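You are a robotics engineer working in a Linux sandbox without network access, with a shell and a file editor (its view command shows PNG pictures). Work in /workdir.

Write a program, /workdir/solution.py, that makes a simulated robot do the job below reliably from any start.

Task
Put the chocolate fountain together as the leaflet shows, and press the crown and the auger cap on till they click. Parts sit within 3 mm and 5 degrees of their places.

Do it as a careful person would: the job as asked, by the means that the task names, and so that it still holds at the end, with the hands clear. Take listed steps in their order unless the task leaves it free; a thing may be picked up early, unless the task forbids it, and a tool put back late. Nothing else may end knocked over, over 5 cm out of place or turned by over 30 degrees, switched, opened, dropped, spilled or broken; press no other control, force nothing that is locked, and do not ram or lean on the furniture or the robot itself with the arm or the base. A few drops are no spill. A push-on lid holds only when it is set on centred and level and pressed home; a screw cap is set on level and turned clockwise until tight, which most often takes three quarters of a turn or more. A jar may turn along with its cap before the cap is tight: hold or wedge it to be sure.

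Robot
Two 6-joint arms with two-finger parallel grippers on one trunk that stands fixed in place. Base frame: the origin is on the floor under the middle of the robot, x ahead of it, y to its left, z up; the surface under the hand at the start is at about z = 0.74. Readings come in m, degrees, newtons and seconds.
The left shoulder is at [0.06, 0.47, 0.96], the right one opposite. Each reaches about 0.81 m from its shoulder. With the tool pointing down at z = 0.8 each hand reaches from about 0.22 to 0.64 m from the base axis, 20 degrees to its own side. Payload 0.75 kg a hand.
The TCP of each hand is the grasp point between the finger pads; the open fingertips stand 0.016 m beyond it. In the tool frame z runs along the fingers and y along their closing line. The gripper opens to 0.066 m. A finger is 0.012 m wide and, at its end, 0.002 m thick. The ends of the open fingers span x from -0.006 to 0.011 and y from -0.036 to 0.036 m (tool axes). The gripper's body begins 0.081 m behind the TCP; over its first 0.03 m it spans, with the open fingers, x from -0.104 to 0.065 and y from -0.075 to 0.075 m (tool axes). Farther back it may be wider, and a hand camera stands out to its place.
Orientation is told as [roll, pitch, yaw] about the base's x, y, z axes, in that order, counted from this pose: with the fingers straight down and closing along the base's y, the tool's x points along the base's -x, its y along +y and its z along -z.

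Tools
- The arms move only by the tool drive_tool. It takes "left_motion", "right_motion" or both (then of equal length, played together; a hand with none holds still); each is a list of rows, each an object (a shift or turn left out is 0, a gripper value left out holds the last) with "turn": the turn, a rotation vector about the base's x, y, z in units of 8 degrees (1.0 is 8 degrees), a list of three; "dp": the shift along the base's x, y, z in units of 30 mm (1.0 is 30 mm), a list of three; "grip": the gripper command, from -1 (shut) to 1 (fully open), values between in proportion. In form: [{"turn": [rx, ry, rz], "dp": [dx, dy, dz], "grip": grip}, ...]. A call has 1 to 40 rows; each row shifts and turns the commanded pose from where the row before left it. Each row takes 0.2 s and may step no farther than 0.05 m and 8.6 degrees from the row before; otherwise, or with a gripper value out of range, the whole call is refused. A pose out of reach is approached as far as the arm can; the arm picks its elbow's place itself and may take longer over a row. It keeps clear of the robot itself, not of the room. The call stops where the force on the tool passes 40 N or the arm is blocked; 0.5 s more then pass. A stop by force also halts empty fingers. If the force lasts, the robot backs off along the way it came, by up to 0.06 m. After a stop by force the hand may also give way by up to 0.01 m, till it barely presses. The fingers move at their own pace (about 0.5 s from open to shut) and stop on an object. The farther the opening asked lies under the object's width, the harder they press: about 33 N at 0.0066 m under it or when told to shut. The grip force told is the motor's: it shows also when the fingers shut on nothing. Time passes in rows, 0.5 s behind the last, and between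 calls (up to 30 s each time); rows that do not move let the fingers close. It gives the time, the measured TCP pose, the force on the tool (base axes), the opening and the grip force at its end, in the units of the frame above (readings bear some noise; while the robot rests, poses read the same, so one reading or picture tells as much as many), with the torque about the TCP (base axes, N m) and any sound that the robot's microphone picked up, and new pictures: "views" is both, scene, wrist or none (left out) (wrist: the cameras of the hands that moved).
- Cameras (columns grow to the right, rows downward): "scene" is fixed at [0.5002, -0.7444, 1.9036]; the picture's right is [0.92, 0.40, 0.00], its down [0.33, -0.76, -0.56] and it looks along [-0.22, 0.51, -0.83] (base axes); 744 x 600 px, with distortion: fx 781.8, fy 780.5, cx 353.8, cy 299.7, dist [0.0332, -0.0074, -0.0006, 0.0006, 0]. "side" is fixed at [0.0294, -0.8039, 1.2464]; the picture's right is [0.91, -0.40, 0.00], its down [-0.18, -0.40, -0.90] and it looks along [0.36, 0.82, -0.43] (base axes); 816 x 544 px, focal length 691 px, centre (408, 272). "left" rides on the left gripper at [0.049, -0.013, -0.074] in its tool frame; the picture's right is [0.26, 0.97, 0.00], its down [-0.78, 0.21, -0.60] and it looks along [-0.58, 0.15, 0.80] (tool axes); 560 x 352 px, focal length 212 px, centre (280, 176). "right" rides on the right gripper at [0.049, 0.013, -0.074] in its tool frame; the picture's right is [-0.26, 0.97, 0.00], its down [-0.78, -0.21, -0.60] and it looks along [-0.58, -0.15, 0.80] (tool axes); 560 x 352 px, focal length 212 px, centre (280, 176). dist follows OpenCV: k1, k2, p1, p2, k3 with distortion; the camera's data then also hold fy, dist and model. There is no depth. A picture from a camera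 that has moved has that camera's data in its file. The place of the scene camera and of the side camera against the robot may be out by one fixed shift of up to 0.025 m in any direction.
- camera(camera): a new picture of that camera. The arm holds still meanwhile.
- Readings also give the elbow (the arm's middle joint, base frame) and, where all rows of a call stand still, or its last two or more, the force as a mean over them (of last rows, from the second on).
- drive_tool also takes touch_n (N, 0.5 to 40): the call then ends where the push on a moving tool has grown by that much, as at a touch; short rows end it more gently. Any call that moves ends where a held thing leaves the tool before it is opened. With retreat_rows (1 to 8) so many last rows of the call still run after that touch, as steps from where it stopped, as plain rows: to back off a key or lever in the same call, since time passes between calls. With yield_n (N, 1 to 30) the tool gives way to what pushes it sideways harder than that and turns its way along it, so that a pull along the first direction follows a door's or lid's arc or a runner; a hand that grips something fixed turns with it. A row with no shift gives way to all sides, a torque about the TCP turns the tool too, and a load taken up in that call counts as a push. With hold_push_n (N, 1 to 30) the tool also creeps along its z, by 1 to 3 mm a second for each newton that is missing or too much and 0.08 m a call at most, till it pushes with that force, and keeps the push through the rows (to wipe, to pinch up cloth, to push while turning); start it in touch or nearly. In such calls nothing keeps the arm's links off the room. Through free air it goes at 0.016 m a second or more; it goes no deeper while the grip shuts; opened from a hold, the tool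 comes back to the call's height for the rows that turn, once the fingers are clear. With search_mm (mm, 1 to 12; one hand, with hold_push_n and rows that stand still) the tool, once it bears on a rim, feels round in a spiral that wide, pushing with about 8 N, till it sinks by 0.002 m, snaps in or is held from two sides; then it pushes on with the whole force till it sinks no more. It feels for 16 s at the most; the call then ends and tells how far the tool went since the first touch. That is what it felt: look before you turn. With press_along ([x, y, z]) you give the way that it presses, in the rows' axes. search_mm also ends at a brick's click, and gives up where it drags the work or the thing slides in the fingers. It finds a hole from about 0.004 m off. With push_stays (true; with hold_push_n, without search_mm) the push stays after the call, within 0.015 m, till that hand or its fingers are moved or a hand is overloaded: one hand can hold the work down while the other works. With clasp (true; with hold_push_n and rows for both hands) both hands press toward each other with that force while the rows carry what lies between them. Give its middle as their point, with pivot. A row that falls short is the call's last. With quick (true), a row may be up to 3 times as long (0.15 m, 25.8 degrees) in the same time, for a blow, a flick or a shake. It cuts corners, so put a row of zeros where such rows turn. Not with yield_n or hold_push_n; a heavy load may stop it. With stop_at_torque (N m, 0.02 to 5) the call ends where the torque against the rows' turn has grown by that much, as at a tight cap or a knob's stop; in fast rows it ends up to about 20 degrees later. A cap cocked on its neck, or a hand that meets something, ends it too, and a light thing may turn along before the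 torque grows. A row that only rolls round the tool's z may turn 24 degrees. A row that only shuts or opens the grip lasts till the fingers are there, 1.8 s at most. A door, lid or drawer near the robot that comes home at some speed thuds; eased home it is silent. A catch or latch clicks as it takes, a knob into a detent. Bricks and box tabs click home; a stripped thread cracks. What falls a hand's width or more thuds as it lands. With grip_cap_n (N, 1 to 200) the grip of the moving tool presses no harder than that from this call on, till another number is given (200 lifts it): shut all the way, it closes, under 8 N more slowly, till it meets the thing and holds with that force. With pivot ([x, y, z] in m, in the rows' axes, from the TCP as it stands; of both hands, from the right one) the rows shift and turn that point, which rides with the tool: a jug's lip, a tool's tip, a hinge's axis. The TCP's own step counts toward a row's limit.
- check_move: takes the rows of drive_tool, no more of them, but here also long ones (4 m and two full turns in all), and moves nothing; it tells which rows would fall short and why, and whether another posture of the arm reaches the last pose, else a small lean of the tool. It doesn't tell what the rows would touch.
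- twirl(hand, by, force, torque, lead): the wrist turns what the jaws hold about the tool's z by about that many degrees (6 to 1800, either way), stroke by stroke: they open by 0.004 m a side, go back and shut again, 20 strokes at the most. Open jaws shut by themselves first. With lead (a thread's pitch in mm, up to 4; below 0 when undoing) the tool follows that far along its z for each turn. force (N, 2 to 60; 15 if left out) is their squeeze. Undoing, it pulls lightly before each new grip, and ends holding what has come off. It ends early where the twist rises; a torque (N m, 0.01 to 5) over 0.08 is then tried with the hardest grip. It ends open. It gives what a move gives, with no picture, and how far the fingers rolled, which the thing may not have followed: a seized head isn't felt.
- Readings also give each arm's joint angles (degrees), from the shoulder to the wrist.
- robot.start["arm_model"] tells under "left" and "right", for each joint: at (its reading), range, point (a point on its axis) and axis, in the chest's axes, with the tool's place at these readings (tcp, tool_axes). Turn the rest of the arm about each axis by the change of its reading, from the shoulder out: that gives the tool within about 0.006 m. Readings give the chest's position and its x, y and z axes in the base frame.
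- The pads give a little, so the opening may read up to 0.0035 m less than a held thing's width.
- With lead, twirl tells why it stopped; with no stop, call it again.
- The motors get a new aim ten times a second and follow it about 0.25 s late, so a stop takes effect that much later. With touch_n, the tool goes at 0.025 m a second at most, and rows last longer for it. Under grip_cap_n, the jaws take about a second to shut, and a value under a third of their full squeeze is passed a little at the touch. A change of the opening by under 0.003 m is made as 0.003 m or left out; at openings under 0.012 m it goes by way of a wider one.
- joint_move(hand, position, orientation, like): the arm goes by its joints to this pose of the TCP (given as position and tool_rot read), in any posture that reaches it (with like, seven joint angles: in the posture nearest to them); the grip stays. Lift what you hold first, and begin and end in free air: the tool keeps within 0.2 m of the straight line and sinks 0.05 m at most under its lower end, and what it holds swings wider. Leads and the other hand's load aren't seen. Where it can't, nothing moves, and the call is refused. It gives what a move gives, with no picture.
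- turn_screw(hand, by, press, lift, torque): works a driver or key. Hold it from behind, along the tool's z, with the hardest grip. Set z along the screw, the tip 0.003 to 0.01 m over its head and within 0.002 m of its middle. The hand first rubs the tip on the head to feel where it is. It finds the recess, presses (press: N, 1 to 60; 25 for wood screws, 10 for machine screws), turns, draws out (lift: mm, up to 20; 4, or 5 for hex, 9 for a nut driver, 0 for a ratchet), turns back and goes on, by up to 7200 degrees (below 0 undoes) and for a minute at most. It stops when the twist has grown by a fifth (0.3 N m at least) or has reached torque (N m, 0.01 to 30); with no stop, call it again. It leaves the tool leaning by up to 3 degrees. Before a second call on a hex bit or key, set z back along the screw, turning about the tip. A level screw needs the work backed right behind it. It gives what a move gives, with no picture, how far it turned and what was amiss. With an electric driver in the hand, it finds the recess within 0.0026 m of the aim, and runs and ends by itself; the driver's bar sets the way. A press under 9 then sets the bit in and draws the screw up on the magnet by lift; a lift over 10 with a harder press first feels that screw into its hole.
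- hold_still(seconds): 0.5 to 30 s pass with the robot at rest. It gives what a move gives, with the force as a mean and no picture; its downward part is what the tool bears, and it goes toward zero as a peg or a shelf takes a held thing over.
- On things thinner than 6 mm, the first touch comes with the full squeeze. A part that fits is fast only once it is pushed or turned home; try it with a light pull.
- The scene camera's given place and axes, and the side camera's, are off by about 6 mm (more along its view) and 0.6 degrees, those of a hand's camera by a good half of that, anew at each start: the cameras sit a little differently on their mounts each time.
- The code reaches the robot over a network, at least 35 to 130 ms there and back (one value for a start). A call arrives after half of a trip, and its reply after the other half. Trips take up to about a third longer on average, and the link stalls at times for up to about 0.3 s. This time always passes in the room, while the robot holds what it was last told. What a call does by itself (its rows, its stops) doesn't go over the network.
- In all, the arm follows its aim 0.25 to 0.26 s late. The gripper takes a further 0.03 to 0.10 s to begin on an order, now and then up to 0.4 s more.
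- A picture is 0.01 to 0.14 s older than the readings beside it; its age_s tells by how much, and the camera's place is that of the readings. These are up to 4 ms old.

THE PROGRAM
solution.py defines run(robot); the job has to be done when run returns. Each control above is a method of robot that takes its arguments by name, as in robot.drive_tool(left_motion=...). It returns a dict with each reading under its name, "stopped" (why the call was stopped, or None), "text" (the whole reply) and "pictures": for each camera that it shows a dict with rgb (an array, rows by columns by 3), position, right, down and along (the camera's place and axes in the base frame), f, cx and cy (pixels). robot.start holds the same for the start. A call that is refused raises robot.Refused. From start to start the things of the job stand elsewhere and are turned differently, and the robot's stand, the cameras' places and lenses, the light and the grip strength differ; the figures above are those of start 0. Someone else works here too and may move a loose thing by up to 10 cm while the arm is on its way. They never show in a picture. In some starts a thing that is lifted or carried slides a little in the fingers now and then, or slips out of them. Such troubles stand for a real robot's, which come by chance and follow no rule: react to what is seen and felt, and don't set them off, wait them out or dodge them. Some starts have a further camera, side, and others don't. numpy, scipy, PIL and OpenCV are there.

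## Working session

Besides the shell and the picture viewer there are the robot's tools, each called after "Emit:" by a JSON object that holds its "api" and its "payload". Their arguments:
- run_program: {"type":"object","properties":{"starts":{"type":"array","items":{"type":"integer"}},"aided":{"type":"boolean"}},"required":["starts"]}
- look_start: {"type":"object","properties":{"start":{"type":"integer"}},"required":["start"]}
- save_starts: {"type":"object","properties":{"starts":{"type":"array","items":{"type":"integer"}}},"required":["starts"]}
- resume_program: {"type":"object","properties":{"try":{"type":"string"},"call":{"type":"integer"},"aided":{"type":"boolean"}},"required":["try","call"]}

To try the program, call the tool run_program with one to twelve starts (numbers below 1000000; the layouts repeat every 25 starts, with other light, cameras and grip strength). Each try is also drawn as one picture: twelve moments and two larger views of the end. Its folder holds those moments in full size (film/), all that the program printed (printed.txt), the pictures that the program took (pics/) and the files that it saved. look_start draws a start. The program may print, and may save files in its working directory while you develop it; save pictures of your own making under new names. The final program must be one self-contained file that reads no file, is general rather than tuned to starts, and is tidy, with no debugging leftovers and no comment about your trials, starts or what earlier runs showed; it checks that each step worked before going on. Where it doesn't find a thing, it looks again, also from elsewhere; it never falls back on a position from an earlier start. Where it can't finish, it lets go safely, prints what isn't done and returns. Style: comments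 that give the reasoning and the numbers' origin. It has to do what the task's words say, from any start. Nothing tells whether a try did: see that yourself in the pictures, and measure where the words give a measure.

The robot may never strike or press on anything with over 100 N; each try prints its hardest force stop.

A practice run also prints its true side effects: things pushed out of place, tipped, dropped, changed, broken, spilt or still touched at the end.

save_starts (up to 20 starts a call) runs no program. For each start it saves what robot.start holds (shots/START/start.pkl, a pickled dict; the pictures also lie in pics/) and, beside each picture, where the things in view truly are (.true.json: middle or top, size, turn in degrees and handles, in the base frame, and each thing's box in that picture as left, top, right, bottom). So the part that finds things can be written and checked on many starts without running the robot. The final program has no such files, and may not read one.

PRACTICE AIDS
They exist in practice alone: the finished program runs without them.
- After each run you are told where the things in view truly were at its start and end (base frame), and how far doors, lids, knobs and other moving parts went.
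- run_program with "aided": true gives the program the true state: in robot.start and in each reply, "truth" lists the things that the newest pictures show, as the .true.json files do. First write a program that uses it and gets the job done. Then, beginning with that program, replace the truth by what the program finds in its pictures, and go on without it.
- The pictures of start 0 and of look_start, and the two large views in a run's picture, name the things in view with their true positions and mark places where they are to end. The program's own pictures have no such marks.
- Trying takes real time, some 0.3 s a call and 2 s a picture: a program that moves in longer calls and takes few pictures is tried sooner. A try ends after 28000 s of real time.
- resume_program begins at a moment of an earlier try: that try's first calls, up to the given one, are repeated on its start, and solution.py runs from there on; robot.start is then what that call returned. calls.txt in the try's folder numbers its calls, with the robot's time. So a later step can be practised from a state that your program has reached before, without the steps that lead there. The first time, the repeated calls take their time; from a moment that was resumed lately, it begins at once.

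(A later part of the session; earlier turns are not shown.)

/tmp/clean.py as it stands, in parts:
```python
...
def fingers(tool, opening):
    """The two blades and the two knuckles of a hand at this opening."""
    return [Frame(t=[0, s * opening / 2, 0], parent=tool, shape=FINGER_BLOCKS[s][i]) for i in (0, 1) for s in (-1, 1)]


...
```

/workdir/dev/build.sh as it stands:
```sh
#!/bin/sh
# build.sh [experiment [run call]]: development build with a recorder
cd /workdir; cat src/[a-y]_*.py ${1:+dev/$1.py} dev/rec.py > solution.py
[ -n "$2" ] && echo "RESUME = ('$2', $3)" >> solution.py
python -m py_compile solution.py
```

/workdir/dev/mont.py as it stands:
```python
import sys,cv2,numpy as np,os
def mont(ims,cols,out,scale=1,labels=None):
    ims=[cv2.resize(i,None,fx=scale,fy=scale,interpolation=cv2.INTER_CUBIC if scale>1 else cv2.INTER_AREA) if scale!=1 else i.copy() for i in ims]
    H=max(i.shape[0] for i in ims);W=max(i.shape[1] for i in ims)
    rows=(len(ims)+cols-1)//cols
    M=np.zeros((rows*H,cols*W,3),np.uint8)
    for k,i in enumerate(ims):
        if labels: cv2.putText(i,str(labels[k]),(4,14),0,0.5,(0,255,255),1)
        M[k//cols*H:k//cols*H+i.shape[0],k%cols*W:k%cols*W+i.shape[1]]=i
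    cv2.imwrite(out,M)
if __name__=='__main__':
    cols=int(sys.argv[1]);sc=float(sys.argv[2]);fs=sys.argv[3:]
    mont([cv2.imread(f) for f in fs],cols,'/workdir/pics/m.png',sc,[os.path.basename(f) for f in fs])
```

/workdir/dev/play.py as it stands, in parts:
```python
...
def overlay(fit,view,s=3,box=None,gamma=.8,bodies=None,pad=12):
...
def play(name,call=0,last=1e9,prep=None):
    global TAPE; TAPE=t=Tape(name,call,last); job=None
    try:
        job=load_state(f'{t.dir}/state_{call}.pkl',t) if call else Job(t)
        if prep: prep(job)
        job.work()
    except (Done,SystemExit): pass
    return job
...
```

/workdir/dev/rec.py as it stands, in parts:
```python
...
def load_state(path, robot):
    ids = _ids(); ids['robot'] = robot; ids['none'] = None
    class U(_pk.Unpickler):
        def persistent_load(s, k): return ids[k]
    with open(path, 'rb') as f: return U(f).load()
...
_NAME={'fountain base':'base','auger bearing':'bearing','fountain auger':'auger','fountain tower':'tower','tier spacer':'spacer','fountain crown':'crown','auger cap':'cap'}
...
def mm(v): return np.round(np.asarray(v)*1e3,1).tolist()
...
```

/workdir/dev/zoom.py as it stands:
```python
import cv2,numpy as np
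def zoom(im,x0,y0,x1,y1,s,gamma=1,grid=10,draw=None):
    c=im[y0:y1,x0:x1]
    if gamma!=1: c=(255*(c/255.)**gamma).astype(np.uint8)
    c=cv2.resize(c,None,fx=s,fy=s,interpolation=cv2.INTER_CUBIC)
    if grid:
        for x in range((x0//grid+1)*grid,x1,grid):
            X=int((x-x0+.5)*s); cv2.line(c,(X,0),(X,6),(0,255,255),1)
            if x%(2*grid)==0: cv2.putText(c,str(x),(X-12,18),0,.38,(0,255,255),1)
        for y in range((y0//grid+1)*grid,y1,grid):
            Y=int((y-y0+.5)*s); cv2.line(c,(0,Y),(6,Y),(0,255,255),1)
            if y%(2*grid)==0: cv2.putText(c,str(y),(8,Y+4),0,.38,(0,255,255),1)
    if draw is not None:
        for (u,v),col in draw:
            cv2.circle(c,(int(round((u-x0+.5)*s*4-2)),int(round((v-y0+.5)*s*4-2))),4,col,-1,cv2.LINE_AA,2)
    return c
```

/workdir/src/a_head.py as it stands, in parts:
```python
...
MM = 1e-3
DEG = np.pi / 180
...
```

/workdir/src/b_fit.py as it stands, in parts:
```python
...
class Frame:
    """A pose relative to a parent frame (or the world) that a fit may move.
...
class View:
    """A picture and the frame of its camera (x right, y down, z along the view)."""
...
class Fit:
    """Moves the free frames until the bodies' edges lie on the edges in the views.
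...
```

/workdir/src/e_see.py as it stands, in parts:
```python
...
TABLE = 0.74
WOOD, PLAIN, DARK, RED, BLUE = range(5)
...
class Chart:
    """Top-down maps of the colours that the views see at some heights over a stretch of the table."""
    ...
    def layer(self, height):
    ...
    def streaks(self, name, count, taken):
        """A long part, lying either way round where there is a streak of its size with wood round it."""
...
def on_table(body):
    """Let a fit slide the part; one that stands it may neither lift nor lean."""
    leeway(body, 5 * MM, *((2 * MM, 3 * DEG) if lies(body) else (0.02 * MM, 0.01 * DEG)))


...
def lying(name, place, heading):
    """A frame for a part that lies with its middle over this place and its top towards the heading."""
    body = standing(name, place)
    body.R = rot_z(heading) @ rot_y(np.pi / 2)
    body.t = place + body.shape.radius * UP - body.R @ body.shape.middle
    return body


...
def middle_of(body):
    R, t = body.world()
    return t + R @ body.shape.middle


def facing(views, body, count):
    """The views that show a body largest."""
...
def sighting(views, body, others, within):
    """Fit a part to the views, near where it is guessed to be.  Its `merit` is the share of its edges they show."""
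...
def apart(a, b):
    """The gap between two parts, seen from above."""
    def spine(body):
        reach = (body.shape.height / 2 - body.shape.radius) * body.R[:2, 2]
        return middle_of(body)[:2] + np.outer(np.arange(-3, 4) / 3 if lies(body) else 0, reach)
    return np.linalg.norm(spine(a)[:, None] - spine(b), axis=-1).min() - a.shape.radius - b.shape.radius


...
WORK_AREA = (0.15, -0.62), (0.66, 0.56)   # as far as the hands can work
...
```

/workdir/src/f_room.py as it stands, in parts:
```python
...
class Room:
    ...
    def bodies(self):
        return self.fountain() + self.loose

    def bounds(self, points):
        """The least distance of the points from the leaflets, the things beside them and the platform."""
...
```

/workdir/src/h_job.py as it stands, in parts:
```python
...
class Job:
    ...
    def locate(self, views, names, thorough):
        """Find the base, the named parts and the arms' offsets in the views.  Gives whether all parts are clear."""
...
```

```bash
cd /workdir && sh dev/build.sh && cat > dev/lie2.py <<'EOF'
import sys,os
os.environ['NOTES']='/dev/null'
exec(open('/workdir/dev/play.py').read())
Fit.__init__=_init
def load(f):
    d=pickle.load(open(f+'.pkl','rb')); job=load_state(f+'.state',None); views=[]
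    for p,(n,R,t,read,w) in zip(d['pics'],d['views']):
        arm=[a for a in job.arms if a.name==n][0]; tool=Frame(R,t); v=View(dict(p,rgb=cv2.imdecode(p['rgb'],1)),Frame(*arm.mount,parent=tool))
        v.arm,v.tool,v.fingers,v.read=arm,tool,fingers(tool,w),read; views.append(v)
    return job,views,d
def true_body(d,job):
    T=d['truth']; return lying(_NAME[T['name']],np.r_[T['centre'][:2],TABLE],(T['yaw']-90)*DEG)
if __name__=='__main__':
  for f in sys.argv[1:]:
    job,views,d=load('/tmp/lie/'+f); name=_NAME[d['truth']['name']]
    job.locate(views,[n for n in d['names'] if n!=name],thorough=False)
    known=job.room.bodies(); chart=Chart(views,*WORK_AREA); tb=true_body(d,job)
    print('##',f,d['truth']['centre'],d['truth']['yaw'])
    for b in chart.streaks(name,6,known)+[tb]:
        m0=middle_of(b); h0=np.arctan2(b.R[1,2],b.R[0,2]); sighting(views,b,known,15*MM)
        print('  ',mm(m0[:2]),round(h0/DEG),'->',mm(middle_of(b)),round(np.arctan2(b.R[1,2],b.R[0,2])/DEG),'%.2f'%b.merit,'apart',mm(min(apart(b,o) for o in known)),'bounds',mm(job.room.bounds(middle_of(b)[None])))
    vs=facing(views,tb,5); on_table(tb); F=Fit(vs,[tb],known,(3,2,1.5))
    L=chart.layer(22)
    mont([overlay(F,v,500) for v in vs]+[(np.dstack([L[...,WOOD]]*3)*255).astype(np.uint8)[::-1,::-1]],3,'/workdir/pics/l_%s.png'%f,1,['']*6)
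EOF
python dev/lie2.py 033_start21_0 033_start23_0 033_start8_0 033_start12_0 033_start7_0
```

```text
## 033_start21_0 [0.497, 0.189, 0.761] 150.0
   [657.5, -347.5] 90 -> [657.9, -350.5, 761.0] 90 0.35 apart 235.1 bounds -91.6
   [657.5, -347.5] -90 -> [661.1, -351.9, 757.8] -90 0.36 apart 237.5 bounds -94.8
   [657.5, -295.0] 90 -> [661.3, -290.4, 760.7] 90 0.33 apart 182.3 bounds -95.1
   [657.5, -295.0] -90 -> [660.5, -291.2, 759.2] -90 0.30 apart 182.7 bounds -94.2
   [657.5, -262.5] 90 -> [662.6, -252.1, 759.2] 89 0.33 apart 150.8 bounds -96.3
   [657.5, -262.5] -90 -> [659.4, -254.0, 761.5] -91 0.34 apart 150.7 bounds -93.1
   [657.5, -230.0] 90 -> [661.3, -227.1, 760.7] 90 0.28 apart 129.3 bounds -95.0
   [657.5, -230.0] -90 -> [659.5, -223.2, 761.8] -91 0.28 apart 125.7 bounds -93.2
   [427.5, -620.0] 0 -> [423.9, -626.5, 758.7] 0 0.32 apart 546.1 bounds 142.3
   [427.5, -620.0] 180 -> [423.4, -626.6, 757.3] -179 0.39 apart 545.1 bounds 142.9
   [652.5, 335.0] 90 -> [647.2, 338.4, 760.7] 91 0.27 apart 181.0 bounds -30.9
   [652.5, 335.0] -90 -> [645.8, 336.7, 760.8] -90 0.31 apart 178.3 bounds -29.5
   [497.0, 189.0] 60 -> [490.7, 196.3, 761.2] 59 0.29 apart 34.8 bounds 125.6
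## 033_start23_0 [0.476, 0.269, 0.761] -42.0
   [487.5, 267.5] 45 -> [473.5, 272.3, 761.6] 43 0.29 apart 100.6 bounds 99.6
   [487.5, 267.5] -135 -> [471.4, 270.3, 762.7] -135 0.35 apart 97.3 bounds 101.7
   [370.0, -577.5] 0 -> [365.8, -579.0, 756.6] -2 0.41 apart 394.7 bounds 91.2
   [370.0, -577.5] 180 -> [361.1, -578.5, 755.9] -180 0.40 apart 396.3 bounds 95.9
   [307.5, -620.0] 90 -> [293.3, -635.9, 761.4] 90 0.23 apart 391.8 bounds 123.3
   [307.5, -620.0] -90 -> [293.0, -635.5, 762.9] -91 0.24 apart 391.5 bounds 123.0
   [657.5, 440.0] 0 -> [671.6, 444.7, 762.1] 1 0.24 apart 357.6 bounds -98.6
   [657.5, 440.0] 180 -> [670.7, 446.0, 757.3] 178 0.25 apart 361.5 bounds -97.6
   [632.5, -330.0] 105 -> [629.3, -324.8, 762.8] 104 0.29 apart 250.5 bounds -102.9
   [632.5, -330.0] -75 -> [638.0, -325.8, 763.6] -76 0.24 apart 256.3 bounds -103.8
   [652.5, -225.0] 150 -> [669.2, -227.5, 761.7] 150 0.19 apart 197.7 bounds -127.0
   [652.5, -225.0] -30 -> [636.4, -220.5, 761.9] -32 0.14 apart 170.4 bounds -99.0
   [476.0, 269.0] -132 -> [473.1, 270.5, 758.6] -132 0.34 apart 95.4 bounds 99.9
## 033_start8_0 [0.345, 0.294, 0.761] 0.0
   [345.0, 297.5] 90 -> [332.8, 296.2, 762.5] 92 0.36 apart 105.0 bounds 162.8
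   [345.0, 297.5] -90 -> [332.7, 296.4, 759.6] -91 0.41 apart 106.6 bounds 162.7
   [345.0, 330.0] 90 -> [334.5, 317.6, 759.7] 90 0.27 apart 124.1 bounds 164.5
   [345.0, 330.0] -90 -> [332.7, 317.2, 760.5] -89 0.28 apart 124.0 bounds 162.7
   [345.0, 265.0] 90 -> [333.7, 280.7, 760.6] 91 0.29 apart 91.4 bounds 163.7
   [345.0, 265.0] -90 -> [332.0, 281.6, 760.3] -91 0.31 apart 94.6 bounds 162.0
   [657.5, -365.0] 0 -> [658.0, -360.6, 765.1] 2 0.19 apart 229.6 bounds -97.4
   [657.5, -365.0] 180 -> [655.6, -362.5, 760.1] -177 0.22 apart 227.8 bounds -97.9
   [272.5, -620.0] 90 -> [259.4, -631.4, 762.3] 89 0.20 apart 227.4 bounds 89.4
   [272.5, -620.0] -90 -> [260.4, -630.6, 763.2] -90 0.26 apart 226.6 bounds 90.4
   [335.0, -572.5] 0 -> [327.1, -572.2, 758.5] 0 0.37 apart 218.3 bounds 151.6
   [335.0, -572.5] 180 -> [327.2, -574.4, 756.7] -180 0.27 apart 220.4 bounds 151.5
   [345.0, 294.0] -90 -> [333.6, 296.6, 758.9] -91 0.41 apart 106.3 bounds 163.6
## 033_start12_0 [0.541, 0.267, 0.021] -146.0
   [332.5, -620.0] 0 -> [325.5, -624.2, 760.3] 0 0.38 apart 512.2 bounds 142.9
   [332.5, -620.0] 180 -> [325.1, -626.7, 758.3] 179 0.31 apart 515.1 bounds 143.3
   [365.0, -620.0] 0 -> [351.2, -624.4, 759.1] -1 0.29 apart 512.2 bounds 117.2
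   [365.0, -620.0] 180 -> [373.1, -625.1, 758.0] -179 0.31 apart 510.5 bounds 95.3
   [300.0, -620.0] 0 -> [315.5, -624.7, 759.1] -1 0.38 apart 513.7 bounds 145.5
   [300.0, -620.0] 180 -> [315.6, -626.2, 759.4] 179 0.25 apart 515.7 bounds 145.6
   [397.5, -620.0] 0 -> [386.5, -624.8, 758.8] -1 0.26 apart 511.9 bounds 81.9
   [397.5, -620.0] 180 -> [390.6, -624.6, 759.0] -179 0.27 apart 510.7 bounds 77.8
   [267.5, -620.0] 0 -> [275.0, -624.4, 759.8] -1 0.34 apart 517.9 bounds 105.0
   [267.5, -620.0] 180 -> [261.4, -624.7, 759.2] 179 0.17 apart 521.3 bounds 91.4
   [565.0, -360.0] 90 -> [556.2, -355.2, 760.6] 89 0.31 apart 209.1 bounds -65.5
   [565.0, -360.0] -90 -> [556.7, -356.1, 759.1] -90 0.33 apart 209.6 bounds -66.4
   [541.0, 267.0] 124 -> [522.3, 252.7, 761.8] 124 0.06 apart 146.3 bounds -3.9
## 033_start7_0 [0.459, 0.306, 0.754] -31.0
   [337.5, -565.0] 0 -> [328.2, -557.7, 751.5] 1 0.19 apart 498.8 bounds 142.3
   [337.5, -565.0] 180 -> [329.7, -558.6, 750.6] 180 0.21 apart 501.7 bounds 140.9
   [572.5, -312.5] 95 -> [560.9, -310.6, 753.0] 94 0.24 apart 206.0 bounds -90.4
   [572.5, -312.5] -85 -> [559.4, -309.8, 752.1] -87 0.22 apart 205.3 bounds -88.9
   [262.5, -620.0] 90 -> [246.8, -605.0, 752.0] 90 0.19 apart 500.0 bounds 76.8
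   [262.5, -620.0] -90 -> [246.7, -617.0, 751.4] -90 0.17 apart 511.5 bounds 76.7
   [657.5, -385.0] 0 -> [649.2, -387.1, 752.7] -2 0.25 apart 352.1 bounds -177.3
   [657.5, -385.0] 180 -> [641.6, -391.1, 753.5] -179 0.23 apart 357.2 bounds -171.1
   [262.5, -597.5] 90 -> [246.8, -605.0, 752.0] 90 0.19 apart 500.0 bounds 76.8
   [262.5, -597.5] -90 -> [246.7, -613.6, 752.1] -90 0.16 apart 508.2 bounds 76.7
   [355.0, -317.5] 110 -> [368.9, -328.2, 751.3] 110 0.22 apart 211.6 bounds 101.6
   [355.0, -317.5] -70 -> [355.9, -306.8, 752.6] -70 0.21 apart 194.9 bounds 114.6
   [459.0, 306.0] -121 -> [454.7, 311.1, 753.3] -122 0.46 apart 9.9 bounds 65.8
```

View /workdir/pics/l_033_start21_0.png

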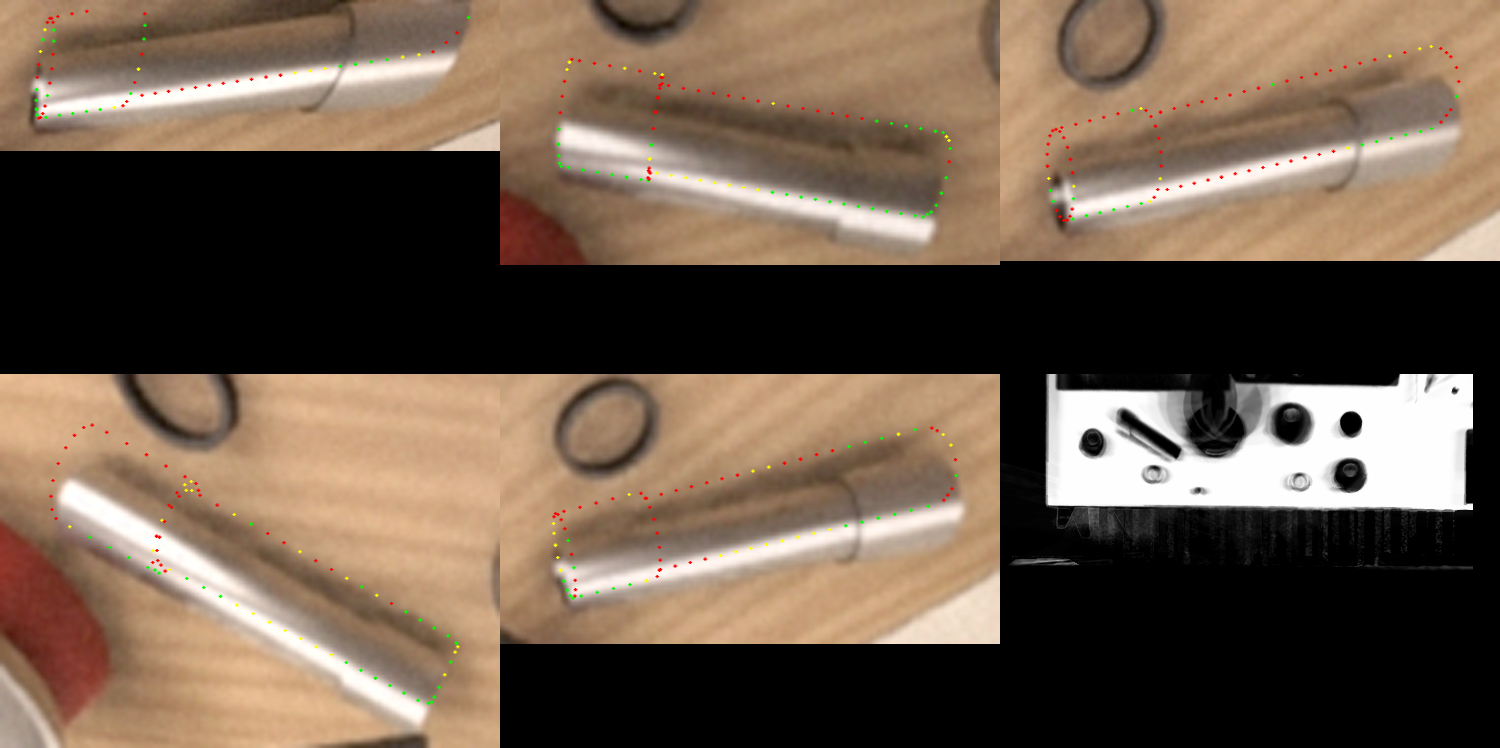

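View /workdir/pics/l_033_start23_0.png

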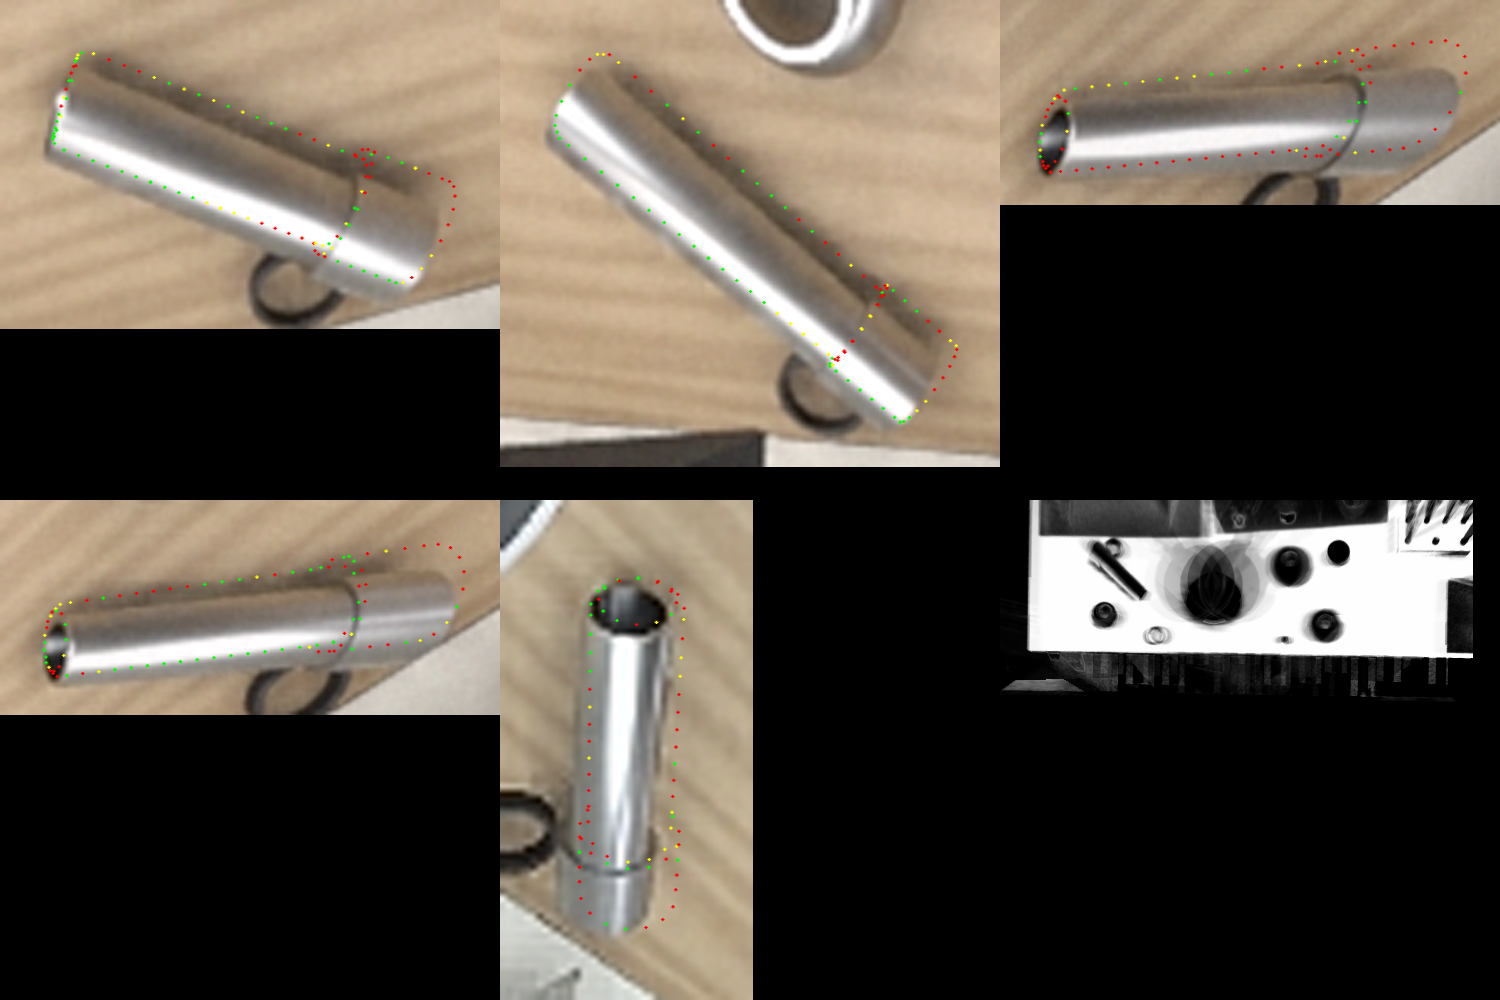

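```bash
cd /workdir; ls; wc -l src/*; md5sum solution.py safe_031.py; ls runs | tail -5
```

```text
__pycache__
dev
pics
runs
safe_031.py
shots
solution.py
src
src_bak_025
src_bak_027
src_bak_029
src_bak_031
start0
truth.txt
    61 src/a_head.py
   388 src/b_fit.py
    50 src/c_model.py
   368 src/d_arm.py
   301 src/e_see.py
   172 src/f_room.py
   188 src/g_plan.py
   510 src/h_job.py
  2038 total
df1cb6236c3496de54a0bedc88a73e34  solution.py
21c9605c583abc12ffefad822a6c46e8  safe_031.py
033_start12
033_start21
033_start23
033_start7
033_start8
```

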